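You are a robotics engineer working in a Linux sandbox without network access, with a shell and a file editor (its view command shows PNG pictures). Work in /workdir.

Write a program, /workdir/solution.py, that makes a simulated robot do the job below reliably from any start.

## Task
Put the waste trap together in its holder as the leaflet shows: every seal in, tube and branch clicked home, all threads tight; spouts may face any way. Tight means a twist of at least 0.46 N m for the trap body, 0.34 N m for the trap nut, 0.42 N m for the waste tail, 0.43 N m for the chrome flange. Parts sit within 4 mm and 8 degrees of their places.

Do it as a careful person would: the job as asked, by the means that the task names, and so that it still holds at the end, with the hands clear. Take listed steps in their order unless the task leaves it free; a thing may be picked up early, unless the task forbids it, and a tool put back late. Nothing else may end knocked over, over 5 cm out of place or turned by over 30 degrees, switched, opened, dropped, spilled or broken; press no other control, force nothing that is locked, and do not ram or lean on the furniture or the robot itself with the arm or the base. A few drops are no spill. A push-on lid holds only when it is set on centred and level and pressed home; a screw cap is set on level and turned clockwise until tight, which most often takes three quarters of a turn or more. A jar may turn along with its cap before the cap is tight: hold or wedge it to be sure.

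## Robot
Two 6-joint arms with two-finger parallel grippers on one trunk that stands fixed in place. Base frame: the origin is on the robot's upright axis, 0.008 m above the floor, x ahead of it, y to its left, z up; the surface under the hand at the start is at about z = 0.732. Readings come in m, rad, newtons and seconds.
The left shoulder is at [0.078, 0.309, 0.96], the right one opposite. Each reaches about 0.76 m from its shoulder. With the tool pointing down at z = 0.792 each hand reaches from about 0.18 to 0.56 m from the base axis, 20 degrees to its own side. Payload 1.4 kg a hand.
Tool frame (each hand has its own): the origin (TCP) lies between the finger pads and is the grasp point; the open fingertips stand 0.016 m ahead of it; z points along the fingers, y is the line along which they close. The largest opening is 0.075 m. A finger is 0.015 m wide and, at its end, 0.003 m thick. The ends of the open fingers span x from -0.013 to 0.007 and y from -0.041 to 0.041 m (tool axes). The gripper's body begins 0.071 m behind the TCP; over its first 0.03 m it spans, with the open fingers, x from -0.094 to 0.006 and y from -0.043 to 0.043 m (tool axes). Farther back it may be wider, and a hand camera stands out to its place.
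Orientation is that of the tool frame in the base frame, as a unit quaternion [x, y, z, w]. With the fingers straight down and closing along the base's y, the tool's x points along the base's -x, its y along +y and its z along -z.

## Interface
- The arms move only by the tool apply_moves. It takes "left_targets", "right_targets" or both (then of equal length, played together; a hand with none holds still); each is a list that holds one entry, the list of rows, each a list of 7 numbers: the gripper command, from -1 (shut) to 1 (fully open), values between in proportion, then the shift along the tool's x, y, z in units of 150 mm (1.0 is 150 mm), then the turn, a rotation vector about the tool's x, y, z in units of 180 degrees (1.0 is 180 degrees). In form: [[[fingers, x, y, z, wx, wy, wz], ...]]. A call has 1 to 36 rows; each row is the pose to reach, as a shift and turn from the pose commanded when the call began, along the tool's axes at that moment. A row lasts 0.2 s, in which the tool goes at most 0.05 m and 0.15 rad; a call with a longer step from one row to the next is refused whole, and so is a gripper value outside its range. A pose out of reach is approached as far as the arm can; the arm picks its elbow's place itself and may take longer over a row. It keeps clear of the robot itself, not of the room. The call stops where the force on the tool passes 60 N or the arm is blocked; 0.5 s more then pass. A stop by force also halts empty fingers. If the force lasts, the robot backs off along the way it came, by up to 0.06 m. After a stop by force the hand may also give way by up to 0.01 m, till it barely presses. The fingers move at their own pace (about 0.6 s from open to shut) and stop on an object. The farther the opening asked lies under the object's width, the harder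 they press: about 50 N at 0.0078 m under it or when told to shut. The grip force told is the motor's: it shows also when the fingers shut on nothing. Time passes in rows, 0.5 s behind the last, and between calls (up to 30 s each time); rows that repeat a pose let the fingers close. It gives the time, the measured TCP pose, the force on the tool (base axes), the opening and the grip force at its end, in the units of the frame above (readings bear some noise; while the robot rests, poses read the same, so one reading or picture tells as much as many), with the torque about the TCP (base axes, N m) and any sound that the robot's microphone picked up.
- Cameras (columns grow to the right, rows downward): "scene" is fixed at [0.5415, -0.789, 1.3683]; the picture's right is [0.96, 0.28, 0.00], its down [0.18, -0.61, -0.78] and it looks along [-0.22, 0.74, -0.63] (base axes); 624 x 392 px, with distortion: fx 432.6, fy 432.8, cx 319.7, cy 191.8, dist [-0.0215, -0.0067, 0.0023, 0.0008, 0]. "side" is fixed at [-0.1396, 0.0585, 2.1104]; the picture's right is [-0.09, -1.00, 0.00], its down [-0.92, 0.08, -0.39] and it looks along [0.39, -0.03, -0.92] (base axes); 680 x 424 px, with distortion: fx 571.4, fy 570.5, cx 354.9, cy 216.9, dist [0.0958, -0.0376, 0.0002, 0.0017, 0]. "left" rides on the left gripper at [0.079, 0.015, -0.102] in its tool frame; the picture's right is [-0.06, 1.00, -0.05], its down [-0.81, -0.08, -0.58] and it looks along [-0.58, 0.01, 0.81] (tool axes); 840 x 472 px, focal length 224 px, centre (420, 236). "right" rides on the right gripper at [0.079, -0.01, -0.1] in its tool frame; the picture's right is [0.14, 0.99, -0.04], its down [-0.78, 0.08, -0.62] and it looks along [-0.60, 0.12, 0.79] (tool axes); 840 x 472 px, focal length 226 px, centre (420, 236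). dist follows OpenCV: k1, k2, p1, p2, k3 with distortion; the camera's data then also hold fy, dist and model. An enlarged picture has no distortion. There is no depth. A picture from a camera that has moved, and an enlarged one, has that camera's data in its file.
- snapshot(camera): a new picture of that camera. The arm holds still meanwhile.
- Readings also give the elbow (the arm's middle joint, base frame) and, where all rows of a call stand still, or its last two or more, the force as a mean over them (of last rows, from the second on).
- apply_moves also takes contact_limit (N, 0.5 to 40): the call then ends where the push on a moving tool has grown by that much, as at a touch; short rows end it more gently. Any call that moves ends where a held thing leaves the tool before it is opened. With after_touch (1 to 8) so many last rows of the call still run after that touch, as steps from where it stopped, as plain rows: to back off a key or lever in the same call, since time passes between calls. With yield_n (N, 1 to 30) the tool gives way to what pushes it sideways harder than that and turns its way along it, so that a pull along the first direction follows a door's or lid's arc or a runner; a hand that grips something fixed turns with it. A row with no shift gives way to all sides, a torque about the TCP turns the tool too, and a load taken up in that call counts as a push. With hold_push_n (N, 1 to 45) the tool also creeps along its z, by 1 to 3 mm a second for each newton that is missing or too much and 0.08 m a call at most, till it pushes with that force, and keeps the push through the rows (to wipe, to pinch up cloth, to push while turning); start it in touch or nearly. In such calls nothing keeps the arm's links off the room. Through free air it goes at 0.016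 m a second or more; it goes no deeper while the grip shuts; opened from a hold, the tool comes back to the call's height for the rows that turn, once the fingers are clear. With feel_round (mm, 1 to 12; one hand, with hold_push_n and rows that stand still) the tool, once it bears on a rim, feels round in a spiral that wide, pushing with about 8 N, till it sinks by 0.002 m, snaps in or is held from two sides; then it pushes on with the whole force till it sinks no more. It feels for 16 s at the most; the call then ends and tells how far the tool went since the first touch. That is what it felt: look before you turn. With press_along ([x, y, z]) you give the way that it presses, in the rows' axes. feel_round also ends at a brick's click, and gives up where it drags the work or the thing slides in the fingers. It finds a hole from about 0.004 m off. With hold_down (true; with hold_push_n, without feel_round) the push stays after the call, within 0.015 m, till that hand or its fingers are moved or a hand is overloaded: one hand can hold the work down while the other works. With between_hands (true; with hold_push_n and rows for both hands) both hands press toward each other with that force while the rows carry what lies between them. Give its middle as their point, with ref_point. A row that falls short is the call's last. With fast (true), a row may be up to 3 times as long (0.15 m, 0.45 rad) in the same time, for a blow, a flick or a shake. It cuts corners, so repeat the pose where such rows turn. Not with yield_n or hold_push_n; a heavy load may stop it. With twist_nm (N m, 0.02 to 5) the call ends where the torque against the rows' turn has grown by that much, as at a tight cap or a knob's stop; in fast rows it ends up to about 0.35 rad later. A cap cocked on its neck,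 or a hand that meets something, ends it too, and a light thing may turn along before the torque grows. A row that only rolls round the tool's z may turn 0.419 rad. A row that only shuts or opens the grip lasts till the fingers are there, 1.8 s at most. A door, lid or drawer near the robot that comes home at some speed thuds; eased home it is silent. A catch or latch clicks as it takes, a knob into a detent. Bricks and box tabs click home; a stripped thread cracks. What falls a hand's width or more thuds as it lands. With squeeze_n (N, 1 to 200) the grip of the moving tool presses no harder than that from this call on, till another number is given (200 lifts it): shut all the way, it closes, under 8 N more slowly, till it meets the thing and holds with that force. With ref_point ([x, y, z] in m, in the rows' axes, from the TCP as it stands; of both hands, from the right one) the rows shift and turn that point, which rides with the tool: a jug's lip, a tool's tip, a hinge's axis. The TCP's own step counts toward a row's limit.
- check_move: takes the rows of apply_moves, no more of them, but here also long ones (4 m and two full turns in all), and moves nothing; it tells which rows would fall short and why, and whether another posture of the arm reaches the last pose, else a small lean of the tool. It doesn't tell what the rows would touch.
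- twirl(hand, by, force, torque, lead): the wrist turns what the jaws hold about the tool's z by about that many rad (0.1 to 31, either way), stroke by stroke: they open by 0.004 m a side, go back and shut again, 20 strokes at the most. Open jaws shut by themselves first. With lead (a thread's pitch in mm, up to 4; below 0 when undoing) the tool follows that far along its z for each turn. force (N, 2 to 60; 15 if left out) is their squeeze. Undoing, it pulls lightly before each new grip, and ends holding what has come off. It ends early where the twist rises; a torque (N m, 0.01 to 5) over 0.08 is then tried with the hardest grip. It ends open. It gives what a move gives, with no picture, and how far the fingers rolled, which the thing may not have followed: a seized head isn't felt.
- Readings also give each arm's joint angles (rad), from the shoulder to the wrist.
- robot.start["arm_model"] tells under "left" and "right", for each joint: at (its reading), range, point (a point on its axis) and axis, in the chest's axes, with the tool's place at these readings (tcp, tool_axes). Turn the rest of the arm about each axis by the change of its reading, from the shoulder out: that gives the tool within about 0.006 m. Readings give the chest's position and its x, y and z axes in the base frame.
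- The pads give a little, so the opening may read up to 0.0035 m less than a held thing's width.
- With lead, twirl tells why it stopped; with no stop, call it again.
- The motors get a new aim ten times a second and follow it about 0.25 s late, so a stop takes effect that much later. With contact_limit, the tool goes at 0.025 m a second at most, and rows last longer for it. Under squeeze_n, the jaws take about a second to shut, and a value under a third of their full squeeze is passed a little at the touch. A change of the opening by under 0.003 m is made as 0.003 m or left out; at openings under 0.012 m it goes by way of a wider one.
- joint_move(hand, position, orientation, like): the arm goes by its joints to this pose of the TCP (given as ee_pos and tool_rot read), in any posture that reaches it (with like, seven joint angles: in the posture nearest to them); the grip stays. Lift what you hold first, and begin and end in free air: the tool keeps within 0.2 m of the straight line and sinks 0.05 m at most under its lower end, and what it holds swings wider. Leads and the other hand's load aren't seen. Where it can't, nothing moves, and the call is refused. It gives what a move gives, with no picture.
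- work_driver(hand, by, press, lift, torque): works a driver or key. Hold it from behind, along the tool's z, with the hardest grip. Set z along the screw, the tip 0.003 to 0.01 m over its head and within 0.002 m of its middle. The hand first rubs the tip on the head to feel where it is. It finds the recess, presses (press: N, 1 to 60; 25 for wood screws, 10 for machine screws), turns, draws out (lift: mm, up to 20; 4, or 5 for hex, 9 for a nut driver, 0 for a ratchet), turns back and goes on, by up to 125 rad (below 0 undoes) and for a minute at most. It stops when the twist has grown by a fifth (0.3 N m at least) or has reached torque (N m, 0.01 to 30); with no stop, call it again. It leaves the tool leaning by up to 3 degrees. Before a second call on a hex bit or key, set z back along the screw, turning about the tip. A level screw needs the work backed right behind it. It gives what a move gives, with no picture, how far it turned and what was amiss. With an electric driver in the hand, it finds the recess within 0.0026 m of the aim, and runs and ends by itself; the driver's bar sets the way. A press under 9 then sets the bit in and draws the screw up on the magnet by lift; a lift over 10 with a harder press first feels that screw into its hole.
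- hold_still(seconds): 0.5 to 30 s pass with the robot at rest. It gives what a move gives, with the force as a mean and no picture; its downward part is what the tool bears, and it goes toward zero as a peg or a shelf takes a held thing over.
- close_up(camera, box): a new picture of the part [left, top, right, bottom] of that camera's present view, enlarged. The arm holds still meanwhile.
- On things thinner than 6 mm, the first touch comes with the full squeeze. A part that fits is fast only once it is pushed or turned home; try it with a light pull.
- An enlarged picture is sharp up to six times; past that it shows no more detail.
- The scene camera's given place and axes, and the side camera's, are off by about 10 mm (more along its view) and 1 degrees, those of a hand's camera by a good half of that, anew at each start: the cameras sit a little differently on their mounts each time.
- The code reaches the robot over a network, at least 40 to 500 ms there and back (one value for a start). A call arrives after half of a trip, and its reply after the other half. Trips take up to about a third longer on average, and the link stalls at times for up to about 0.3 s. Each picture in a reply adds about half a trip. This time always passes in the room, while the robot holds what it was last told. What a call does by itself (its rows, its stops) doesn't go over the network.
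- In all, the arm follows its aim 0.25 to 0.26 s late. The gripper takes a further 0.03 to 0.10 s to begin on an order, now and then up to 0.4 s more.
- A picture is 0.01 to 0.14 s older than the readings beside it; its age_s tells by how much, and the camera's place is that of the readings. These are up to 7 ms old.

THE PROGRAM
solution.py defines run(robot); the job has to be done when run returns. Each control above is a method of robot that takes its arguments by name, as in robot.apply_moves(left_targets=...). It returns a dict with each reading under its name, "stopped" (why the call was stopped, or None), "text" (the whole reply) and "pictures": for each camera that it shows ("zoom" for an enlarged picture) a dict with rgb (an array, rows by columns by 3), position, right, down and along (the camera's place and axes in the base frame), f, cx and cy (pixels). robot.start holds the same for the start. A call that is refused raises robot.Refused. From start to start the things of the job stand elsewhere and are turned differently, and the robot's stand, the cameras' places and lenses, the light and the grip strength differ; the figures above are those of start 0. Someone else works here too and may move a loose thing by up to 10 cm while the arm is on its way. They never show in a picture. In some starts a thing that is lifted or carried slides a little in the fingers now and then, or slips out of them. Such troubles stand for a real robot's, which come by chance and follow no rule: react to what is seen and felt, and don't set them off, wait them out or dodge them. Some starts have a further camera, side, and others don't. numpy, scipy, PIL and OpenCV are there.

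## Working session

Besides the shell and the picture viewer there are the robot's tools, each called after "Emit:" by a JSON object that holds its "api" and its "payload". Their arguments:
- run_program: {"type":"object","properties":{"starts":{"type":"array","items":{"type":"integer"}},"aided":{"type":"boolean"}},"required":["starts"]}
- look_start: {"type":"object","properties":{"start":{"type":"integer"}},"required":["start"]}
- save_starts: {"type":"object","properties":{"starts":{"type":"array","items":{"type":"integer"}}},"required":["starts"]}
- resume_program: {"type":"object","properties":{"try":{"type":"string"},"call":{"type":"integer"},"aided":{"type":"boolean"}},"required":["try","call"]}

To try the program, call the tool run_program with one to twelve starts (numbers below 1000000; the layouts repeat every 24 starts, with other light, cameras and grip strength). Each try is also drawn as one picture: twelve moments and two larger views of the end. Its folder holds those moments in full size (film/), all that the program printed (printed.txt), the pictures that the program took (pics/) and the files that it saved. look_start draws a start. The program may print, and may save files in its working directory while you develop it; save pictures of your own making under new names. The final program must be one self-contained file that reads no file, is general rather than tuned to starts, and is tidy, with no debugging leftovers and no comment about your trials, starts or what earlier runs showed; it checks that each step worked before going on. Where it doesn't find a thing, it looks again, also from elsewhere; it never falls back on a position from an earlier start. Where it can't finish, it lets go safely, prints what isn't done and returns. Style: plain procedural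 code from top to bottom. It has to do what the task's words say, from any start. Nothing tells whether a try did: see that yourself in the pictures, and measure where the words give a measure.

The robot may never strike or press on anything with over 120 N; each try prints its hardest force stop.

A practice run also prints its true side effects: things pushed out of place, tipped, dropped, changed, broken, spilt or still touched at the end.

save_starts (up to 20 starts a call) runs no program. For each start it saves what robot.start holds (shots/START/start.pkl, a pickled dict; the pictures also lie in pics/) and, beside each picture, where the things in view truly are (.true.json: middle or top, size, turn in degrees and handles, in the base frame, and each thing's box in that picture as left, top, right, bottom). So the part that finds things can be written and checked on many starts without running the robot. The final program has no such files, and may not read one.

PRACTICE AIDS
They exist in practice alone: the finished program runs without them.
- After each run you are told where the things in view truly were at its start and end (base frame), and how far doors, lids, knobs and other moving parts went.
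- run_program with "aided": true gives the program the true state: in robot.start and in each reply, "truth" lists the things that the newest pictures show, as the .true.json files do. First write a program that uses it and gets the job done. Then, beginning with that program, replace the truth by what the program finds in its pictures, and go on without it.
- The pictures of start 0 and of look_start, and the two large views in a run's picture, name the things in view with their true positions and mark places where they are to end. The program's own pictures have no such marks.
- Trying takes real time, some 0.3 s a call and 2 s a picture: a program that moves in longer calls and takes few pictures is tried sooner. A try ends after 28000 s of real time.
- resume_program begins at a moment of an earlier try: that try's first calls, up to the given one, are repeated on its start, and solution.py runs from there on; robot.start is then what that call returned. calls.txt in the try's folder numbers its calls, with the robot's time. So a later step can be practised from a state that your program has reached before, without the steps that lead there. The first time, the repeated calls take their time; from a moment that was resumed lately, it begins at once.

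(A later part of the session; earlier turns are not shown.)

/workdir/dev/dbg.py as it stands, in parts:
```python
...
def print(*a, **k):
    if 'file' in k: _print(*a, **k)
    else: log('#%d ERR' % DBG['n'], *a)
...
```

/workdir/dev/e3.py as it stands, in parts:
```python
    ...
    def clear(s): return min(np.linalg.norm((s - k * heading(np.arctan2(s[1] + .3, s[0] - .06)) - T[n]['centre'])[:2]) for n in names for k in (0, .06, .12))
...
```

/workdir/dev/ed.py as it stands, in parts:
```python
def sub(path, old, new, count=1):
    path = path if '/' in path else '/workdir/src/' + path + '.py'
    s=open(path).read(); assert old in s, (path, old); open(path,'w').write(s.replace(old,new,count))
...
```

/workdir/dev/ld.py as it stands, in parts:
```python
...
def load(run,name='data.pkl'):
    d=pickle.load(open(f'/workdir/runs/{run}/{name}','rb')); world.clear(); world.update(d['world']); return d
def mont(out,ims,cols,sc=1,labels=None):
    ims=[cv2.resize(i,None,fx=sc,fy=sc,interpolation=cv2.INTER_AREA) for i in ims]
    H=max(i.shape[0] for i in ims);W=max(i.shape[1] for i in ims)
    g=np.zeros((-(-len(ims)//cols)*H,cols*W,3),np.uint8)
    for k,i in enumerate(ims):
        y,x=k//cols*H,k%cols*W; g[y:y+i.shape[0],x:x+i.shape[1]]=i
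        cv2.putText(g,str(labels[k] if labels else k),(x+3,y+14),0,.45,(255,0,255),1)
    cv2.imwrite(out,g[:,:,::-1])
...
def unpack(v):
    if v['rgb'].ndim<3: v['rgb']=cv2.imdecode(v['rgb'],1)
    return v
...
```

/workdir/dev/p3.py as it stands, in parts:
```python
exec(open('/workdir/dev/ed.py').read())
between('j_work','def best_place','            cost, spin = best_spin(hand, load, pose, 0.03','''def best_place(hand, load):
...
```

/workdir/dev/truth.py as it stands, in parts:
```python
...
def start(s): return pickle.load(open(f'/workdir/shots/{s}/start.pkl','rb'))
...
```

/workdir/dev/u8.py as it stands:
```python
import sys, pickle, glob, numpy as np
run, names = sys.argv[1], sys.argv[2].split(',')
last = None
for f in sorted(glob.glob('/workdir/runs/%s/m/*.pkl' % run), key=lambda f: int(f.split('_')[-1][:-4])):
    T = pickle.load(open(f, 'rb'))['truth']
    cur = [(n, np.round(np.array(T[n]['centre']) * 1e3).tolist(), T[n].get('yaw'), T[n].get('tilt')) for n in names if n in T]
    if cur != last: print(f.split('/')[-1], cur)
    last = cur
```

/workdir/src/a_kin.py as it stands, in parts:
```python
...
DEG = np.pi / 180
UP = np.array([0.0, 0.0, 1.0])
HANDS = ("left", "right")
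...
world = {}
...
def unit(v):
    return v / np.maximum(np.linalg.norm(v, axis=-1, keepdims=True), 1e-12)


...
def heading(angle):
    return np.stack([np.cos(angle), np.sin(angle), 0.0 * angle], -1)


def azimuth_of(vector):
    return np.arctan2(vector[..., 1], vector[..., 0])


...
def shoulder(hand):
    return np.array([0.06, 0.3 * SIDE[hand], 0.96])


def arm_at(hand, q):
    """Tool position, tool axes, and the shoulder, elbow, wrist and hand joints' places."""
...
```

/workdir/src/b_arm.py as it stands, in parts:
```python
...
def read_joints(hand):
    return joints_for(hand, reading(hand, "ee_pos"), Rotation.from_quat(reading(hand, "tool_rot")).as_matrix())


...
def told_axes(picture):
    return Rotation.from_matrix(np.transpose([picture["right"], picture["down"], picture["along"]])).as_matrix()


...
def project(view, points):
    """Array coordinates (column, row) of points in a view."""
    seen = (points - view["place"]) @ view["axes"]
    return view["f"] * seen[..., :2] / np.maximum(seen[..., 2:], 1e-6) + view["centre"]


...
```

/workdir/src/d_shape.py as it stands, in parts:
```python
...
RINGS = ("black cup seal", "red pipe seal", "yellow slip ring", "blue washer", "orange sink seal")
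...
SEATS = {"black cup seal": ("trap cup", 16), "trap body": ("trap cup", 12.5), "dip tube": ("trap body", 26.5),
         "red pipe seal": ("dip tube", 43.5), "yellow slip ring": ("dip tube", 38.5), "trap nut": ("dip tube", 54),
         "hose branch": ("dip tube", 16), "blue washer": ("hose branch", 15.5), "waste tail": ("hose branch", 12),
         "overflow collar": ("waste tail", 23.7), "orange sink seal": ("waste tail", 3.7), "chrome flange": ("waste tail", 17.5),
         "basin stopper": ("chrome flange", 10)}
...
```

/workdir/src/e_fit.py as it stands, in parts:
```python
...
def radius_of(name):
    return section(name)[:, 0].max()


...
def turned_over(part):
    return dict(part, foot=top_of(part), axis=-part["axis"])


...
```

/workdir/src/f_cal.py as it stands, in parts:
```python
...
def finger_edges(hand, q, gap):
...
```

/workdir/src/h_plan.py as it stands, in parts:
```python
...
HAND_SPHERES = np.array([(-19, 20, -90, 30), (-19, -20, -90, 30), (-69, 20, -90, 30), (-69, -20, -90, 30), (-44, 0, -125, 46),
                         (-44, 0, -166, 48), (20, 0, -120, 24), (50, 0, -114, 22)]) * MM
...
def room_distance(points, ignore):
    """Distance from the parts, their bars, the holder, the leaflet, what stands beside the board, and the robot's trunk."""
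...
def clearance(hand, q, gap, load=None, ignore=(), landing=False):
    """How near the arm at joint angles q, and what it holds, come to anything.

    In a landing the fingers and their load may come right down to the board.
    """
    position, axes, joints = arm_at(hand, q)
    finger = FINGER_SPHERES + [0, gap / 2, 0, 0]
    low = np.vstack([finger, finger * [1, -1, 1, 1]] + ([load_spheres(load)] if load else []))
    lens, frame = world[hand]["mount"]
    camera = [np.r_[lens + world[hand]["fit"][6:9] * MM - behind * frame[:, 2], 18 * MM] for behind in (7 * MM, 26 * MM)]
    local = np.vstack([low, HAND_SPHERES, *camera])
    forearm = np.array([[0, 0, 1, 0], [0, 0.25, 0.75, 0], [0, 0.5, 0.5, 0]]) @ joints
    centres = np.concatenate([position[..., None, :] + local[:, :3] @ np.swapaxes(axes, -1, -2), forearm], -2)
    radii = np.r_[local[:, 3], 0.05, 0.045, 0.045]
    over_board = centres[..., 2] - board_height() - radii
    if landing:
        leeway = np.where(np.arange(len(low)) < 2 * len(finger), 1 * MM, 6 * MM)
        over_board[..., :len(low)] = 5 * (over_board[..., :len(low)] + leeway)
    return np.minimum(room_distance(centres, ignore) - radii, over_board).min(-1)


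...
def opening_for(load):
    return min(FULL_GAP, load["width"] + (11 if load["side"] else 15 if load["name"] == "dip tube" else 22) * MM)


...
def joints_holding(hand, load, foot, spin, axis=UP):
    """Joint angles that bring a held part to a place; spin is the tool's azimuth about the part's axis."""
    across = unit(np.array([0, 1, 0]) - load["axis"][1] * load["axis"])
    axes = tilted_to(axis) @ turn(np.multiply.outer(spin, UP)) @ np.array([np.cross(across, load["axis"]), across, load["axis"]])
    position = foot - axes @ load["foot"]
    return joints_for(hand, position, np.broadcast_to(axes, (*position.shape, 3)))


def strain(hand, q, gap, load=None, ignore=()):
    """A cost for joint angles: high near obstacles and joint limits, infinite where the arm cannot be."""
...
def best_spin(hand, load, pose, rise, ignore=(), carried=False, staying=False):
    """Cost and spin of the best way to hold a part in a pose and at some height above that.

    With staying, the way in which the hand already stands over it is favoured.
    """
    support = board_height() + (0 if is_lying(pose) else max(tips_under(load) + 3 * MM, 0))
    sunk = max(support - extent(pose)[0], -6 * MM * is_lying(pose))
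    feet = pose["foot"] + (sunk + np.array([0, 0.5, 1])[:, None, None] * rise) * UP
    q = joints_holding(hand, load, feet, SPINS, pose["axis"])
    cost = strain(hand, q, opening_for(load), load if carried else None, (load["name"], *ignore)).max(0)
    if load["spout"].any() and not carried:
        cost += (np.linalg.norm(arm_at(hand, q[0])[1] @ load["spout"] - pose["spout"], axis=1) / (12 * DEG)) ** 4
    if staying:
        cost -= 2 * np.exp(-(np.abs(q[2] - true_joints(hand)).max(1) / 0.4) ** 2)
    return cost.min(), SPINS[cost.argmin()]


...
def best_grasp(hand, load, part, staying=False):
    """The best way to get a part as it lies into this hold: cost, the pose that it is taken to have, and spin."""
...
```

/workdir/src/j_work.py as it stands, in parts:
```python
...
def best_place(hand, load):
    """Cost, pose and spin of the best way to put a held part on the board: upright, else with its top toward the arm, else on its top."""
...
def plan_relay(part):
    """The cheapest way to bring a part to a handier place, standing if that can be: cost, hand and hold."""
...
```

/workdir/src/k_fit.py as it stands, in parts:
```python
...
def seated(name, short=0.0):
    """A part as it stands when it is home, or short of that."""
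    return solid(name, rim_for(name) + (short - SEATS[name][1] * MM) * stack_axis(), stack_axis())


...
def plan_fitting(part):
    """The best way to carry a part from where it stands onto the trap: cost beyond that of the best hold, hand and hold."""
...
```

View /workdir/start0/pics/000_scene.png

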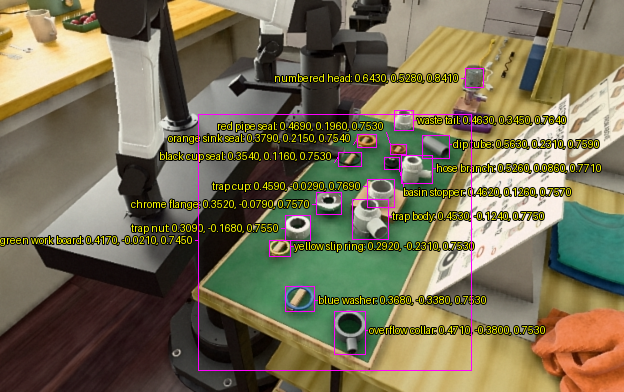

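```bash
cd /workdir && cat > /tmp/t2.py <<'EOF'
exec(open('/workdir/dev/ld.py').read())
def back(h,q):
    J=arm_at(h,q)[2]; return J[3], np.cross(unit(J[3]-J[2]), heading(q[0]+np.pi/2))
for run,n,dz in [('042_start64',697,0),('042_start64',701,0),('042_start50',144,0),('042_start50',144,-0.030)]:
    cks=sorted(int(os.path.basename(f)[2:-4]) for f in glob.glob(f'/workdir/runs/{run}/ck*.pkl')); ck=max(c for c in cks if c<n)
    world.clear(); world.update(pickle.load(open(f'/workdir/runs/{run}/ck{ck}.pkl','rb'))[1])
    f=sorted(glob.glob(f'/workdir/runs/{run}/m/{n:03d}_*.pkl'))
    d=pickle.load(open(f[0],'rb')); v=d['view']; h=v['hand']; k,b=back(h,v['q']); k=k+dz*UP
    print(run,n,k,b,[round(1e3*float(room_distance(k+s*b,()))) for s in (0,.03,.04,.05,.06,.07)], (k-world['board']['centre'])@world['board']['axes'])
ims=[]
for s in (0,1,2,3,4,5):
    st=pickle.load(open(f'/workdir/shots/{s}/start.pkl','rb')); world['reply']=st; P=st['pictures']['scene']
    v=dict(place=np.array(P['position']),axes=told_axes(P),f=P['f']*3,centre=np.array([P['cx'],P['cy']])*3); im=cv2.resize(P['rgb'],None,fx=3,fy=3,interpolation=cv2.INTER_CUBIC)
    im=np.uint8(255*(im/255)**.6)
    h=min(HANDS,key=lambda h:np.linalg.norm(shoulder(h)-v['place'])); q=read_joints(h); p,A,J=arm_at(h,q); k,b=back(h,q)
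    S=[(p+A@x[:3],x[3],(255,0,0)) for x in HAND_SPHERES]+[(J[2],.05,(255,0,0)),(.25*J[1]+.75*J[2],.045,(255,0,0)),(.5*J[1]+.5*J[2],.045,(255,0,0)),(k+.055*b,.036,(0,255,0))]
    for c,r,col in S: u=project(v,c); cv2.circle(im,tuple(int(x) for x in u),int(v['f']*r/((c-v['place'])@v['axes'][:,2])),col,1)
    u=np.clip(project(v,k),[250,300],[im.shape[1]-250,im.shape[0]-300]).astype(int); ims.append(im[u[1]-300:u[1]+300,u[0]-250:u[0]+250])
mont('/workdir/dev/a.png',ims,3,.8)
EOF
python3 /tmp/t2.py
```

```text
042_start64 697 [0.385 0.022 0.932] [0.687 0.68  0.256] [56, 28, 19, 11, 3, -3] [-0.027 -0.042  0.188]
042_start64 701 [0.38  0.014 0.916] [0.678 0.665 0.313] [66, 38, 29, 20, 11, 4] [-0.032 -0.049  0.172]
042_start50 144 [0.541 0.304 0.938] [ 0.924  0.007 -0.382] [97, 68, 58, 49, 39, 29] [0.196 0.205 0.2  ]
042_start50 144 [0.541 0.304 0.908] [ 0.924  0.007 -0.382] [83, 54, 44, 35, 25, 15] [0.196 0.205 0.17 ]
```

View /workdir/dev/a.png

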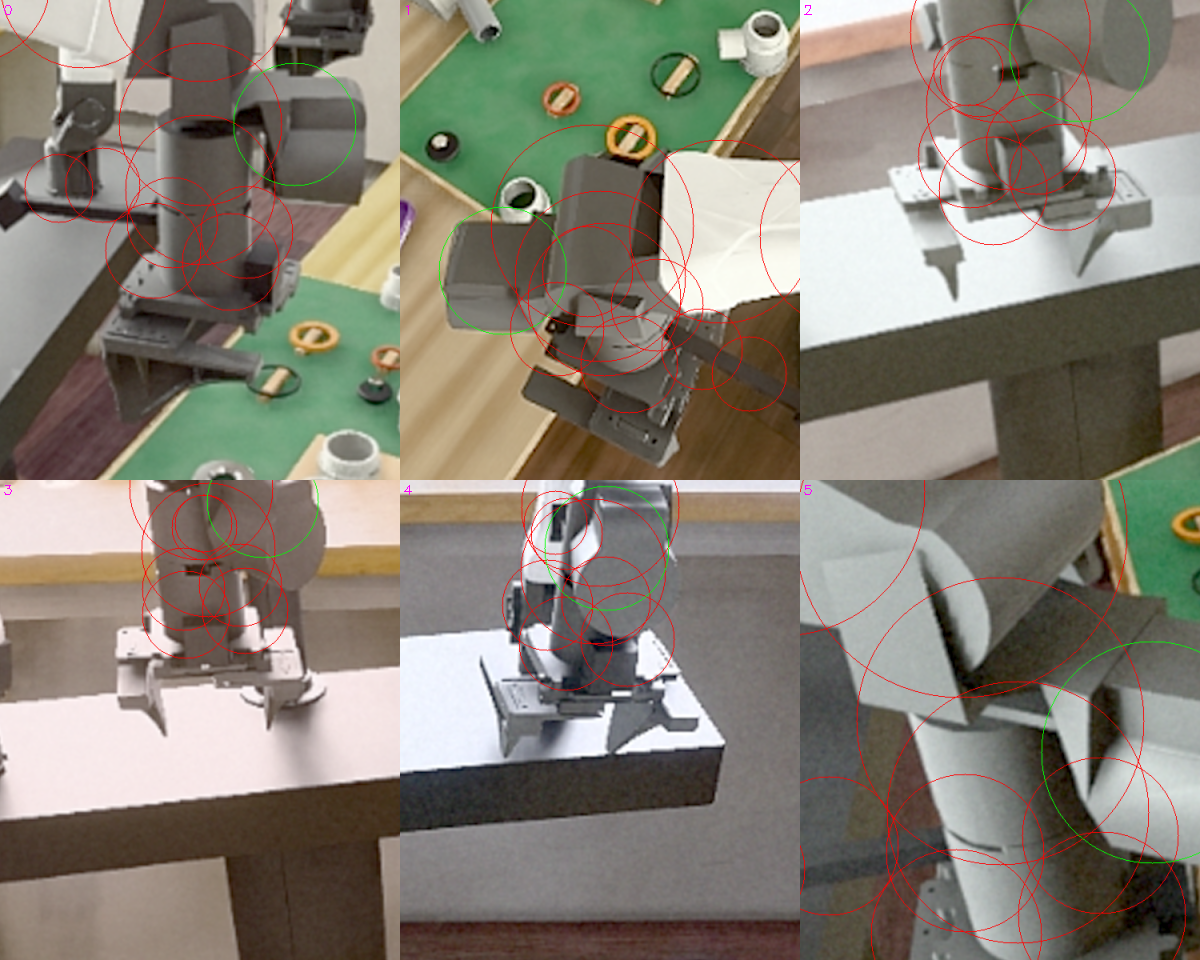

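```bash
cd /workdir && cp -r src dev/src_bak_042 && cat dev/ed.py && cat > dev/u9.py <<'EOF'
# offline planning of whole job on saved surveys: u9.py starts...
exec(open('/workdir/dev/ld.py').read())
def log(*a): pass
for s in sys.argv[1:]:
    world.clear(); world.update(pickle.load(open(f'/workdir/dev/sv/{s}.pkl','rb'))[1]); world.update(fitted=['trap cup'],missed=[],refuted=[],missing=set()); world['washer on bar']=True
    for h in HANDS: world[h]['load']=None
    out=[]
    for name in SEATS:
        if name not in world['parts']: out.append(name+' LACK'); world['parts'][name]=seated(name); world['fitted'].append(name); continue
        for flip in range(2 if name=='dip tube' else 1):
            keep=world['parts'][name]; o=''
            if flip: world['parts'][name]=turned_over(keep)
            for _ in range(4):
                part=world['parts'][name]; cost,hand,load=plan_fitting(part); direct=cost<4.5
                if not direct:
                    relay=plan_relay(part); direct=cost<relay[0]+2; cost,hand,load=(cost,hand,load) if direct else relay
                if cost==np.inf: o+='INF'; break
                o+='%s%d(%.0f)'%(hand[0],round(load['lean']/DEG),cost)
                if direct: break
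                _,pose,spin=best_grasp(hand,load,part); axes=arm_at(hand,joints_holding(hand,load,pose['foot'],spin,pose['axis']))[1]
                world['parts'].pop(name); l=dict(load,spout=part['spout']@axes); _,pose,spin=best_place(hand,l)
                axes=arm_at(hand,joints_holding(hand,l,pose['foot'],spin,pose['axis']))[1]; world['parts'][name]=dict(pose,spout=axes@l['spout']); o+='>'
                if name=='blue washer': world['washer on bar']=False
            world['parts'][name]=keep
            if '>' in o or 'INF' in o or cost>3.5: out.append(name.split()[0 if name in RINGS else -1]+':'+o)
        world['parts'][name]=seated(name); world['fitted'].append(name)
    print(s,' '.join(out),flush=True)
EOF
(python3 dev/u9.py 0 1 2 3 4 5 6 7 8 9 10 11 > /tmp/p_old1.txt 2>&1 &  python3 dev/u9.py 12 13 14 15 16 17 18 19 20 21 22 23 > /tmp/p_old2.txt 2>&1; wait); cat /tmp/p_old1.txt /tmp/p_old2.txt
```

```text
def sub(path, old, new, count=1):
    path = path if '/' in path else '/workdir/src/' + path + '.py'
    s=open(path).read(); assert old in s, (path, old); open(path,'w').write(s.replace(old,new,count))
def between(path, a, b, new):
    path = path if '/' in path else '/workdir/src/' + path + '.py'
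    s=open(path).read(); i=s.index(a); j=s.index(b,i) if b else len(s); open(path,'w').write(s[:i]+new+s[j:])
0 tube:l-60(1)>r25(0) tube:l95(16)>l60(1)>r25(0)
1 tube:l-40(2)>r35(0) tube:l135(22)>l90(16)>l-50(1)>r35(0) red:r52(4) stopper:l45(0)>r45(0)
2 tube:l75(15)>r-45(1)>l20(0) tube:l-50(2)>l20(0)
3 tube:l-45(0)>l35(0) tube:l120(19)>l-45(1)>l35(0) collar:r35(0)>l45(0) orange:r20(1)>l45(0)
4 tube:l-100(16)>l-45(1)>l30(0) tube:l80(20)>r-45(0)>l30(0)
5 tube:l-50(1)>l30(0) tube:l-60(4)>l30(0) collar:r45(0)>l40(0)
6 tube:l52(1)>l30(0) tube:r-45(0)>l30(0)
7 tube:l50(1)>r25(0) tube:r-45(0)>r25(0)
8 tube:l90(16)>l56(1)>r20(0) tube:l-45(1)>r20(0) flange:r-5(0)>r30(0)
9 tube:l50(1)>r40(0) tube:r-45(2)>r40(0) stopper:l52(4)
10 tube:l-65(3)>l30(0) tube:l-65(9)>l30(0)
11 tube:l-60(2)>l30(0) tube:l-95(15)>l-45(0)>l30(0) collar:r45(2)>l45(0) orange:r30(1)>l40(0)
12 tube:l-95(13)>l-45(0)>l25(0) tube:l56(1)>l25(0) collar:r45(1)>l30(0)
13 tube:l130(23)>l90(16)>r-45(0)>r35(0) tube:l-50(3)>r35(0)
14 tube:l-60(3)>r25(0) tube:r-45(0)>r25(0) stopper:l45(0)>r30(0)
15 tube:l105(17)>r-45(1)>l30(0) tube:l-50(1)>l30(0)
16 tube:l-45(1)>l20(0) tube:r-40(2)>l20(0)
17 tube:l95(16)>r-60(2)>r30(0) tube:l-45(0)>r30(0)
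18 tube:l-65(2)>r20(0) tube:l-95(15)>l-45(0)>r20(0) nut:r-20(0)>r20(0)
19 tube:l-45(1)>r35(0) tube:r-45(1)>r35(0)
20 tube:l110(22)>l-60(5)>l25(0) tube:r-50(6)>l25(0) blue:r20(0)>l30(0) collar:r45(1)>l30(0)
21 tube:l-50(1)>l30(0) tube:l90(16)>l56(1)>l30(0)
22 tube:l90(16)>r-45(1)>l30(0) tube:l-45(1)>l30(0)
23 tube:l75(15)>r-45(1)>l30(0) tube:l-45(1)>l30(0)
```

```bash
cd /workdir && python3 - <<'EOF'
exec(open('/workdir/dev/ed.py').read())
sub('h_plan','''    centres = np.concatenate([position[..., None, :] + local[:, :3] @ np.swapaxes(axes, -1, -2), forearm], -2)
    radii = np.r_[local[:, 3], 0.05, 0.045, 0.045]
''','''    motor = joints[..., 3, :] + 0.063 * np.cross(unit(joints[..., 3, :] - joints[..., 2, :]), heading(q[..., 0] + np.pi / 2))
    centres = np.concatenate([position[..., None, :] + local[:, :3] @ np.swapaxes(axes, -1, -2), forearm, motor[..., None, :]], -2)
    radii = np.r_[local[:, 3], 0.05, 0.045, 0.045, 0.04]
''')
EOF
(python3 dev/u9.py 0 1 2 3 4 5 6 7 8 9 10 11 > /tmp/p_new1.txt 2>&1 &  python3 dev/u9.py 12 13 14 15 16 17 18 19 20 21 22 23 > /tmp/p_new2.txt 2>&1; wait); cat /tmp/p_old?.txt > /tmp/o; cat /tmp/p_new?.txt > /tmp/n; diff /tmp/o /tmp/n; sed -n 110,261p src/e_fit.py
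```

```text
    sideways, points, directions = np.cross(axis, toward), [], []
    for (radius, height), (next_radius, next_height) in zip(corners, np.roll(corners, -1, axis=0)):
        if radius > 0:
            angles = np.linspace(0, 2 * np.pi, int(2 * np.pi * radius / spacing), endpoint=False)[:, None]
            points.append(height * axis + radius * (np.cos(angles) * toward + np.sin(angles) * sideways))
            directions.append(np.cos(angles) * sideways - np.sin(angles) * toward)
        if radius == next_radius > 0 and next_height - height > 2.5 * MM and eye @ toward > 1.5 * radius:
            heights = np.arange(height + spacing / 4, next_height, spacing / 2)[:, None]
            cos = radius / (eye @ toward)
            for side in (-1, 1):
                points.append(heights * axis + radius * (cos * toward + side * np.sqrt(1 - cos ** 2) * sideways))
                directions.append(axis + 0 * heights)
    points, directions = part["foot"] + np.concatenate(points), np.concatenate(directions)
    keep = in_picture(view, points) & ~behind_hand(view, points)
    points, directions = points[keep], directions[keep]
    lengths = np.r_[np.arange(0.5, 12, 0.7), np.arange(12, 90, 1.5)][:, None, None] * MM
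    sight = points + lengths * unit(view["place"] - points)
    keep = ~np.any([inside_part(thing, sight).any(0) for thing in (part, *others)], axis=0)
    return points[keep], directions[keep]


def edge_normals(view, points, directions):
    along = unit(project(view, points + 0.1 * MM * directions) - project(view, points))
    return along[..., ::-1] * [1, -1]


def edge_tensor(rgb, blur):
    """Products of the colour gradients, (xx, xy, yy) per pixel, in units of the picture's grain."""
    smooth = cv2.GaussianBlur(np.float32(rgb), (0, 0), blur)
    dx, dy = cv2.Scharr(smooth, -1, 1, 0) / 32, cv2.Scharr(smooth, -1, 0, 1) / 32
    tensor = np.stack([(dx * dx).sum(-1), (dx * dy).sum(-1), (dy * dy).sum(-1)], -1)
    return tensor / np.float32(4 * np.median(tensor[::3, ::3, 0] + tensor[::3, ::3, 2]) + 2.0)


def edge_strength(tensor, normals):
    x, y = normals[..., 0], normals[..., 1]
    across = tensor[..., 0] * x * x + 2 * tensor[..., 1] * x * y + tensor[..., 2] * y * y
    along = tensor[..., 0] + tensor[..., 2] - across
    return np.maximum(np.sqrt(np.maximum(across, 0)) - 1.5 * np.sqrt(np.maximum(along, 0)), 0)


def nearest_edges(view, pixels, normals, reach):
    """For each point, how many pixels along its normal the likeliest edge lies, and how clear that is."""
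    if "tensor" not in view:
        view["tensor"] = edge_tensor(view["rgb"], 0.9)
    steps = np.arange(-np.ceil(reach) - 1, np.ceil(reach) + 1.5, 0.5)
    spots = np.float32(pixels[:, None] + steps[:, None] * normals[:, None])
    strength = edge_strength(cv2.remap(view["tensor"], spots, None, cv2.INTER_LINEAR), normals[:, None])
    before, here, after = strength[:, :-2], strength[:, 1:-1], strength[:, 2:]
    clear = np.where((here >= before) & (here > after), here / (here + 2), 0)
    rows, best = np.arange(len(pixels)), (clear * np.exp(-0.7 * (steps[1:-1] / reach) ** 2)).argmax(1)
    before, here, after = before[rows, best], here[rows, best], after[rows, best]
    return steps[1:-1][best] + 0.25 * np.clip((after - before) / np.maximum(2 * here - before - after, 1e-6), -1, 1), clear[rows, best]


def pixels_per_metre(view, point):
    return view["f"] / ((point - view["place"]) @ view["axes"][:, 2])


def moved(part, shift, rotation=np.zeros(3), pivot=None):
    pivot, matrix = middle_of(part) if pivot is None else pivot, turn(rotation)
    return dict(part, foot=pivot + shift + matrix @ (part["foot"] - pivot), axis=matrix @ part["axis"], spout=matrix @ part["spout"])


def edge_maps(view, shrink):
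    """For twelve directions, how much clearer than its surroundings an edge is at each pixel of the shrunk picture."""
    small = cv2.resize(view["rgb"], None, fx=shrink, fy=shrink, interpolation=cv2.INTER_AREA)
    tensor, maps = edge_tensor(small, 0.8), []
    for angle in np.arange(12) * np.pi / 12:
        strength = edge_strength(tensor, np.float32([np.cos(angle), np.sin(angle)]))
        strength = strength / (strength + 2)
        maps.append(cv2.GaussianBlur(strength, (0, 0), 0.8) - cv2.GaussianBlur(strength, (0, 0), 5))
    return maps


def direction_bins(view, points, directions):
    normals = edge_normals(view, points, directions)
    return np.round(np.arctan2(normals[..., 1], normals[..., 0]) * 12 / np.pi).astype(int) % 12


def rough_shift(view, points, directions, sideways, depth):
    """The shift of some edges, within the limits across and along the view, that best covers the picture's edges."""
    if len(points) < 10:
        return np.zeros(3)
    centre = points.mean(0)
    shrink = min(1.0, 2000 / pixels_per_metre(view, centre))
    reach = int(sideways * shrink * pixels_per_metre(view, centre)) + 1
    maps = [np.pad(one, reach + 40) for one in edge_maps(view, shrink)]
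    last_pixel = np.array(maps[0].shape[::-1]) - 2 * reach - 1
    bins, offsets = direction_bins(view, points, directions), np.arange(-reach, reach + 1)
    likely = 1 - 0.2 * (offsets[:, None] ** 2 + offsets ** 2) / reach ** 2
    line, best = unit(centre - view["place"]), (-np.inf, np.zeros(3))
    for farther in np.linspace(-depth, depth, 2 * int(depth / (0.012 * np.linalg.norm(centre - view["place"]))) + 3):
        pixels = np.round((project(view, points + farther * line) + 0.5) * shrink - 0.5).astype(int) + 40
        total = np.zeros_like(likely)
        for (column, row), direction in zip(np.clip(pixels, 0, last_pixel), bins):
            total += maps[direction][row:row + len(offsets), column:column + len(offsets)]
        total *= likely * (1 - 0.1 * (farther / depth) ** 2)
        row, column = np.unravel_index(total.argmax(), total.shape)
        if total.max() > best[0]:
            there = centre + farther * line
            across = view["axes"][:, :2] @ offsets[[column, row]] / (shrink * pixels_per_metre(view, there))
            best = (total.max(), farther * line + across)
    return best[1]


def fit_edges(sightings, pivot, shift_spread, tilt_spread, reaches=(1.5, 1.0, 0.7, 0.5, 0.4), finder=nearest_edges):
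    """Shift and turn about the pivot that bring edges (view, points, directions) onto those in the pictures.

    The third result is the share of the edges that were found.
    """
    spread, total = np.r_[np.broadcast_to(shift_spread, 3), np.broadcast_to(tilt_spread, 3)], np.zeros(6)
    sightings = [sighting for sighting in sightings if len(sighting[1]) >= 10]
    if not sightings:
        return total[:3], total[3:], 0.0
    for reach in reaches:
        matrix, slopes, misses, weights = turn(total[3:]), [], [], []
        for view, points, directions in sightings:
            levers, scale = (points - pivot) @ matrix.T, pixels_per_metre(view, pivot)
            points = pivot + total[:3] + levers
            pixels, normals = project(view, points), edge_normals(view, points, directions @ matrix.T)
            miss, clear = finder(view, pixels, normals, max(reach * MM * scale, 1.0 + reach))
            slope = np.transpose([((project(view, points + 1e-5 * e) - pixels) * normals).sum(1) * 1e5 for e in np.eye(3)])
            blur = max(0.35 * reach * MM * scale, 0.5)
            slopes.append(np.c_[slope, np.cross(levers, slope)] / blur)
            misses.append(miss / blur)
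            weights.append(clear)
        slopes, misses, weights, step = np.concatenate(slopes), np.concatenate(misses), np.concatenate(weights), np.zeros(6)
        for _ in range(4):
            weighted = slopes * (0.3 * weights / (1 + (misses - slopes @ step) ** 2) ** 2)[:, None]
            step = np.linalg.solve(weighted.T @ slopes + np.diag(spread ** -2.0), weighted.T @ misses - total / spread ** 2)
        total += step
    return total[:3], total[3:], float(np.mean(np.minimum(2 * weights, 1) * (np.abs(misses - slopes @ step) < 1.5)))


def group_edges(parts, view, others, spacing=1.5 * MM):
    edges = [visible_edges(part, view, [p for p in (*parts, *others) if p is not part], spacing) for part in parts]
    return np.concatenate([e[0] for e in edges]), np.concatenate([e[1] for e in edges])


def refine(parts, views, others=(), shift_spread=5 * MM, tilt_spread=0.5 * DEG, **options):
    """Move a rigid group of parts onto the edges in the views. Returns it and the share of its edges that were found."""
    pivot = middle_of(parts[-1])
    sightings = [(view, *group_edges(parts, view, others)) for view in views]
    shift, rotation, share = fit_edges(sightings, pivot, shift_spread, tilt_spread, **options)
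    return [moved(part, shift, rotation, pivot) for part in parts], share


def measure(parts, view, others=(), sideways=8 * MM, depth=8 * MM, tilt_spread=0.5 * DEG):
    """Find a rigid group of parts near where it is expected in a view."""
    shift = rough_shift(view, *group_edges(parts, view, others, 2 * MM), sideways, depth)
    return refine([moved(part, shift) for part in parts], [view], others, tilt_spread=tilt_spread)
```

```bash
cd /workdir && python3 dev/u9.py 50; awk '/TEST tip/{f=1} f' runs/042_start53/log.txt | sed -e 's/\.0\b//g' -e 's/, / /g' | cut -c1-150 | head -36;  python3 dev/u8.py 042_start53 'trap cup,blue washer,green work board' | tail -12; ls runs/042_start53/m | cut -d_ -f1 | uniq | tail -14 | tr '\n' ' '
```

```text
50 tube:l75(15)>r-45(0)>l20(0) tube:l-60(2)>l20(0)
#472 TEST tip T [-6 -7 -17] t11 ct11
RESULT hose branch T [-5 -6 -17] t11 ct11 seat 16 t 909 02:06:17
CHECKPOINT 473 hose branch
#473 PICK blue washer right lean 50 0 t 909
  settle 1 [-1.3 1.1 2.6] [-0.4 -0.5 -0.3]
#485 ERR Mishap: the blue washer sticks fast.
#485 PICK blue washer right lean 56 0 t 933
#487 ERR Mishap: the blue washer is not where it was.
  guesses [([547 -234 745] [0 0 1] 0.9) ([547 -233 737] [0 0 1] 0.5) ([549 -231 727] [0 0 1] 0.2) ([520 -269 741] [0 0 1] 0.03)]
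#493 SEARCHED blue washer true [561 -231 739] tilt 0 beyond -61 found ([-14 -3 8] 0)
#493 PICK blue washer right lean 50 0 t 953
  settle 1 [-1.4 -0.3 2.1] [0.7 0 -0.3]
#499 ERR Mishap: the grasp missed the blue washer.
#499 PICK blue washer right lean 50 1 t 965
  settle 6 [2.5 -0.3 5] [4.5 0.1 4.3]
#509 ERR Mishap: the grasp missed the blue washer.
#509 PICK blue washer right lean 50 -1 t 977
  settle 6 [1.9 -0.1 5.5] [5.5 0.3 5.6]
#519 ERR Mishap: the grasp missed the blue washer.
#519 PICK blue washer right lean 50 1 t 989
  settle 6 [1.3 0.3 5.3] [4.5 -0.7 4.3]
#529 ERR Mishap: the grasp missed the blue washer.
#529 PICK blue washer right lean 50 -1 t 1001
  settle 6 [2.3 0 5.3] [5.9 0.3 5.4]
#539 ERR Mishap: the grasp missed the blue washer.
#539 PICK blue washer right lean 20 1 t 1013
  settle 6 [3.8 0.4 7.1] [2.8 0.2 4.9]
#549 ERR Mishap: the grasp missed the blue washer.
RESULT blue washer T [-4 -324 -181] t0 ct0 seat 15.5 t 1026 02:10:31
#549 ERR Stopped: the blue washer could not be fitted. Not done: blue washer waste tail overflow collar orange sink seal chrome flange basin stopper.
FINAL {'black': 'T [0 0 -16] t0 ct0' 'body': 'T [-0 1 -12] t0 ct0' 'tube': 'T [0 -1 -27] t0 ct0' 'red': 'T [-1 1 -43] t0 ct0' 'yellow': 'T [0 0 -38] t
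178_32.pkl [('trap cup', [563.0, 91.0, 769.0], -85.0, 0), ('blue washer', [573.0, -230.0, 752.0], 94.0, 0), ('green work board', [521.0, 86.0, 745.0], -83.0, 0)]
190_37.pkl [('trap cup', [563.0, 91.0, 768.0], -85.0, 0), ('blue washer', [573.0, -230.0, 752.0], 94.0, 0), ('green work board', [521.0, 86.0, 745.0], -83.0, 0)]
268_58.pkl [('trap cup', [563.0, 91.0, 769.0], -85.0, 0), ('blue washer', [573.0, -230.0, 752.0], 94.0, 0), ('green work board', [521.0, 86.0, 745.0], -83.0, 0)]
270_60.pkl [('trap cup', [563.0, 91.0, 768.0], -85.0, 0), ('blue washer', [573.0, -230.0, 752.0], 94.0, 0), ('green work board', [521.0, 86.0, 745.0], -83.0, 0)]
293_68.pkl [('trap cup', [563.0, 91.0, 769.0], -85.0, 0), ('blue washer', [573.0, -230.0, 752.0], 94.0, 0), ('green work board', [521.0, 86.0, 745.0], -83.0, 0)]
302_69.pkl [('trap cup', [563.0, 91.0, 768.0], -84.0, 0), ('blue washer', [573.0, -230.0, 752.0], 94.0, 0), ('green work board', [521.0, 86.0, 745.0], -83.0, 0)]
368_80.pkl [('trap cup', [563.0, 91.0, 769.0], -85.0, 0), ('blue washer', [573.0, -230.0, 752.0], 94.0, 0), ('green work board', [521.0, 86.0, 745.0], -83.0, 0)]
384_82.pkl [('trap cup', [563.0, 91.0, 768.0], -85.0, 0), ('blue washer', [573.0, -230.0, 752.0], 94.0, 0), ('green work board', [521.0, 86.0, 745.0], -83.0, 0)]
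477_110.pkl [('trap cup', [561.0, 88.0, 773.0], -82.0, 11), ('blue washer', [573.0, -230.0, 752.0], 94.0, 0), ('green work board', [521.0, 86.0, 745.0], -83.0, 0)]
487_111.pkl [('trap cup', [549.0, 84.0, 773.0], -85.0, 7), ('blue washer', [544.0, -234.0, 752.0], 105.0, 0), ('green work board', [508.0, 81.0, 745.0], -85.0, 0)]
501_116.pkl [('trap cup', [549.0, 84.0, 772.0], -85.0, 7), ('blue washer', [545.0, -239.0, 752.0], 106.0, 0), ('green work board', [508.0, 81.0, 745.0], -85.0, 0)]
521_118.pkl [('trap cup', [551.0, 85.0, 768.0], -85.0, 0), ('blue washer', [545.0, -239.0, 752.0], 106.0, 0), ('green work board', [508.0, 81.0, 745.0], -85.0, 0)]
447 452 454 458 460 467 477 487 495 501 511 521 531 541 
```

```bash
cd /workdir && cat dev/ov.py; python3 dev/ov.py 3 0.6 042_start53:477,487,495,501,511,541; grep -n -A3 'PICK blue' runs/042_start53/log.txt | head -8; sed -n '473,488p' runs/042_start53/calls.txt | tr '\n' ';'
```

```text
# overlays: ov.py cols scale run:n[,n..] ...
exec(open('/workdir/dev/ld.py').read())
ims=[];lab=[]
for a in sys.argv[3:]:
    run,ns=a.split(':'); world.update(pickle.load(open(sorted(glob.glob(f'/workdir/runs/{run}/ck*.pkl'))[0],'rb'))[1])
    for n in ns.split(','):
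        im=None; l=run[4:]+':'+n
        for f in sorted(glob.glob(f'/workdir/runs/{run}/m/{int(n):03d}_*.pkl'),key=lambda f:int(f.split('_')[-1][:-4]))[:2]:
            d=pickle.load(open(f,'rb')); v=unpack(d['view']); im=draw(v,d['after'],d['others'],im,col=(255,0,0) if im is None else (0,0,255)); l+=' %.2f'%d['share']
        ims.append(im); lab.append(l)
mont('/workdir/dev/a.png',ims,int(sys.argv[1]),float(sys.argv[2]),lab)
211:#473 PICK blue washer right lean 50 0 t 909
212-  settle 1 [-1.3, 1.1, 2.6] [-0.4, -0.5, -0.3]
213-#485 ERR Mishap: the blue washer sticks fast.
214:#485 PICK blue washer right lean 56 0 t 933
215-#487 ERR Mishap: the blue washer is not where it was.
216-  guesses [([547.0, -234.0, 745.0], [0.0, 0.0, 1.0], 0.9), ([547.0, -233.0, 737.0], [0.0, 0.0, 1.0], 0.5), ([549.0, -231.0, 727.0], [0.0, 0.0, 1.0], 0.2), ([520.0, -269.0, 741.0], [0.0, 0.0, 1.0], 0.03)]
217-#493 SEARCHED blue washer true [561.0, -231.0, 739.0] tilt 0 beyond -61 found ([-14.0, -3.0, 8.0], 0)
218:#493 PICK blue washer right lean 50 0 t 953
473 909.3 s apply_moves;474 913.3 s apply_moves;475 914.2 s joint_move;476 918.0 s apply_moves;477 918.2 s close_up;478 919.9 s apply_moves;479 921.0 s apply_moves;480 926.7 s apply_moves;481 928.1 s apply_moves;482 929.4 s apply_moves;483 930.7 s apply_moves;484 932.0 s apply_moves;485 933.8 s apply_moves;486 935.5 s apply_moves;487 935.6 s close_up;488 940.6 s apply_moves;
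```

View /workdir/dev/a.png

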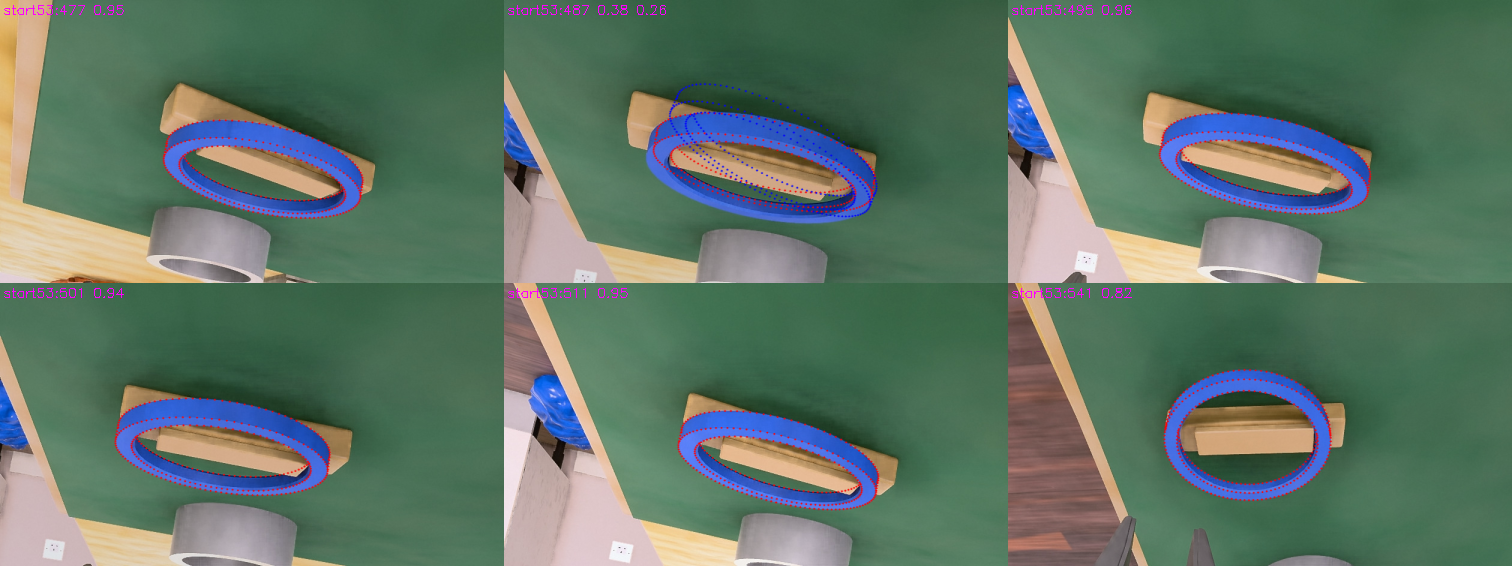

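```bash
cd /workdir && cat > /tmp/t3.py <<'EOF'
exec(open('/workdir/dev/ld.py').read())
ims=[]
for a in sys.argv[1:]:
  run,ns=a.split(':')
  for n in map(int,ns.split(',')):
    cks=sorted(int(os.path.basename(f)[2:-4]) for f in glob.glob(f'/workdir/runs/{run}/ck*.pkl')); ck=max(c for c in cks if c<n)
    world.clear(); world.update(pickle.load(open(f'/workdir/runs/{run}/ck{ck}.pkl','rb'))[1]); world['missed']=[]
    d=pickle.load(open(sorted(glob.glob(f'/workdir/runs/{run}/m/{n:03d}_*.pkl'))[0],'rb')); v=unpack(d['view']); h=v['hand']; part=d['after'][0]; name=part['name']
    cost,hand,load=plan_fitting(world['parts'][name]); c0=best_grasp(hand,load,world['parts'][name]); sh=part['foot']-world['parts'][name]['foot']
    rel=plan_relay(world['parts'][name])
    world['parts'][name]=part; c1=best_grasp(hand,load,part); A=world['board']['axes']; az=azimuth_of(A[:,0])
    print(run,n,name,'cost %.1f'%cost,hand,round(load['lean']/DEG),'grasp %.1f spin-board %.0f'%(c0[0],(c0[2]-az)/DEG),'after see %.1f %.0f'%(c1[0],(c1[2]-az)/DEG),'shift',sh@A*1e3,'relay %.1f'%rel[0],rel[1],round(rel[2]['lean']/DEG))
    im=v['rgb'].copy(); L=radius_of(name)+.005
    for z in (0,-.008):
        P=part['foot']+np.array([[-.0065,-L,z],[.0065,-L,z],[.0065,L,z],[-.0065,L,z]])@A.T; cv2.polylines(im,[np.int32(project(v,P))],True,(255,0,0),1)
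    q=joints_holding(hand,load,c1[1]['foot'],c1[2],c1[1]['axis'])
    for u in project(v,finger_edges(hand,q,load['width'])[0]): cv2.circle(im,tuple(int(x) for x in u),1,(255,255,0),-1)
    ims.append(im)
mont('/workdir/dev/a.png',ims,2,.8)
EOF
python3 /tmp/t3.py 042_start53:477,66,$(grep 'PICK yellow' runs/042_start53/log.txt | head -1 | sed 's/#\([0-9]*\).*/\1+2/' | bc),$(grep 'PICK red' runs/042_start53/log.txt | head -1 | sed 's/#\([0-9]*\).*/\1+2/' | bc) || (grep PICK runs/042_start53/log.txt; ls runs/042_start53/m | cut -d_ -f1 | uniq | tr '\n' ' ')
```

```text
042_start53 477 blue washer cost 2.3 right 50 grasp 0.8 spin-board 21 after see 1.1 13 shift [ 0.073  0.266 -1.624] relay 0.2 right 30
042_start53 66 black cup seal cost 0.3 left 30 grasp 0.3 spin-board -75 after see 0.3 -75 shift [ 0.016 -1.507 -0.754] relay 0.3 left 15
#63 PICK black cup seal left lean 30 1 t 142
#80 PICK black cup seal left lean 30 -1 t 208
#114 PICK trap body left lean 45 0 t 247
#182 PICK dip tube left lean -60 0 t 395
#198 PICK dip tube left lean 30 0 t 423
#223 PICK red pipe seal left lean 40 1 t 464
#244 PICK red pipe seal left lean 35 1 t 500
#270 PICK yellow slip ring left lean 35 0 t 536
#302 PICK trap nut left lean 35 0 t 574
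#365 PICK hose branch left lean 35 0 t 708
#382 PICK hose branch left lean 120 0 t 740
#397 PICK hose branch left lean -125 0 t 768
#410 PICK hose branch left lean 45 0 t 797
#418 PICK hose branch left lean 45 0 t 817
#428 PICK hose branch left lean -45 0 t 838
#445 PICK hose branch left lean 35 0 t 865
#473 PICK blue washer right lean 50 0 t 909
#485 PICK blue washer right lean 56 0 t 933
#493 PICK blue washer right lean 50 0 t 953
#499 PICK blue washer right lean 50 1 t 965
#509 PICK blue washer right lean 50 -1 t 977
#519 PICK blue washer right lean 50 1 t 989
#529 PICK blue washer right lean 50 -1 t 1001
#539 PICK blue washer right lean 20 1 t 1013
066 071 082 092 094 100 105 110 112 114 116 124 126 131 139 178 179 181 182 184 190 192 200 205 207 209 216 225 233 247 257 259 261 263 266 268 270 272 278 280 282 293 302 304 310 312 315 317 322 368 373 384 389 391 399 403 405 412 420 430 437 439 447 452 454 458 460 467 477 487 495 501 511 521 531 541 bash: bc: command not found
bash: bc: command not found
Traceback (most recent call last):
  File "/tmp/t3.py", line 5, in <module>
    for n in map(int,ns.split(',')):
             ~~~^^^^^^^^^^^^^^^^^^^
ValueError: invalid literal for int() with base 10: ''
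```

```bash
cd /workdir && python3 - <<'EOF'
exec(open('/workdir/dev/ed.py').read())
sub('h_plan','''    cost = strain(hand, q, opening_for(load), load if carried else None, (load["name"], *ignore)).max(0)
''','''    cost = strain(hand, q, opening_for(load), load if carried else None, (load["name"], *ignore)).max(0)
    cost = np.maximum(cost, strain(hand, q[0], load["width"], None, (load["name"], *ignore)))
''')
EOF
(python3 dev/u9.py 0 1 2 3 4 5 6 7 8 9 10 11 > /tmp/p_new1.txt 2>&1 &  python3 dev/u9.py 12 13 14 15 16 17 18 19 20 21 22 23 > /tmp/p_new2.txt 2>&1; wait); cat /tmp/p_new?.txt > /tmp/n; diff /tmp/o /tmp/n; python3 /tmp/t3.py 042_start53:477,66,272,225
```

```text
4c4
< 3 tube:l-45(0)>l35(0) tube:l120(19)>l-45(1)>l35(0) collar:r35(0)>l45(0) orange:r20(1)>l45(0)
---
> 3 tube:l-45(0)>l35(0) tube:l120(19)>l-45(1)>l35(0) collar:r30(0)>l45(0) orange:r20(1)>l45(0)
6c6
< 5 tube:l-50(1)>l30(0) tube:l-60(4)>l30(0) collar:r45(0)>l40(0)
---
> 5 tube:l-50(1)>l30(0) tube:l-60(4)>l30(0) blue:r50(4) collar:r45(0)>l40(0)
9,10c9,10
< 8 tube:l90(16)>l56(1)>r20(0) tube:l-45(1)>r20(0) flange:r-5(0)>r30(0)
< 9 tube:l50(1)>r40(0) tube:r-45(2)>r40(0) stopper:l52(4)
---
> 8 tube:l90(16)>l-45(1)>r20(0) tube:l-45(1)>r20(0) flange:r-5(0)>r30(0)
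> 9 tube:l56(1)>r40(0) tube:r-45(2)>r40(0) stopper:l52(4)
12c12
< 11 tube:l-60(2)>l30(0) tube:l-95(15)>l-45(0)>l30(0) collar:r45(2)>l45(0) orange:r30(1)>l40(0)
---
> 11 tube:l-60(2)>l30(0) tube:l-95(15)>l-45(0)>l30(0) collar:r45(2)>l40(0) orange:r30(1)>l40(0)
21,22c21,22
< 20 tube:l110(22)>l-60(5)>l25(0) tube:r-50(6)>l25(0) blue:r20(0)>l30(0) collar:r45(1)>l30(0)
< 21 tube:l-50(1)>l30(0) tube:l90(16)>l56(1)>l30(0)
---
> 20 tube:l110(22)>l-60(5)>l25(0) tube:r-50(6)>l25(0) blue:r20(0)>l30(0) collar:r45(3)>l30(0)
> 21 tube:l-50(1)>l30(0) tube:l90(16)>l-45(1)>l30(0)
042_start53 477 blue washer cost 2.6 right 50 grasp 1.1 spin-board -59 after see 1.2 -59 shift [ 0.073  0.266 -1.624] relay 0.3 right 30
042_start53 66 black cup seal cost 0.3 left 30 grasp 0.3 spin-board -75 after see 0.3 -75 shift [ 0.016 -1.507 -0.754] relay 0.3 left 15
042_start53 272 yellow slip ring cost 0.5 left 35 grasp 0.5 spin-board -67 after see 0.4 -67 shift [-0.173 -0.588  0.182] relay 0.3 left 5
042_start53 225 red pipe seal cost 1.8 left 40 grasp 1.6 spin-board -83 after see 0.8 -83 shift [-3.259 -2.946 -0.587] relay 1.6 right 20
```

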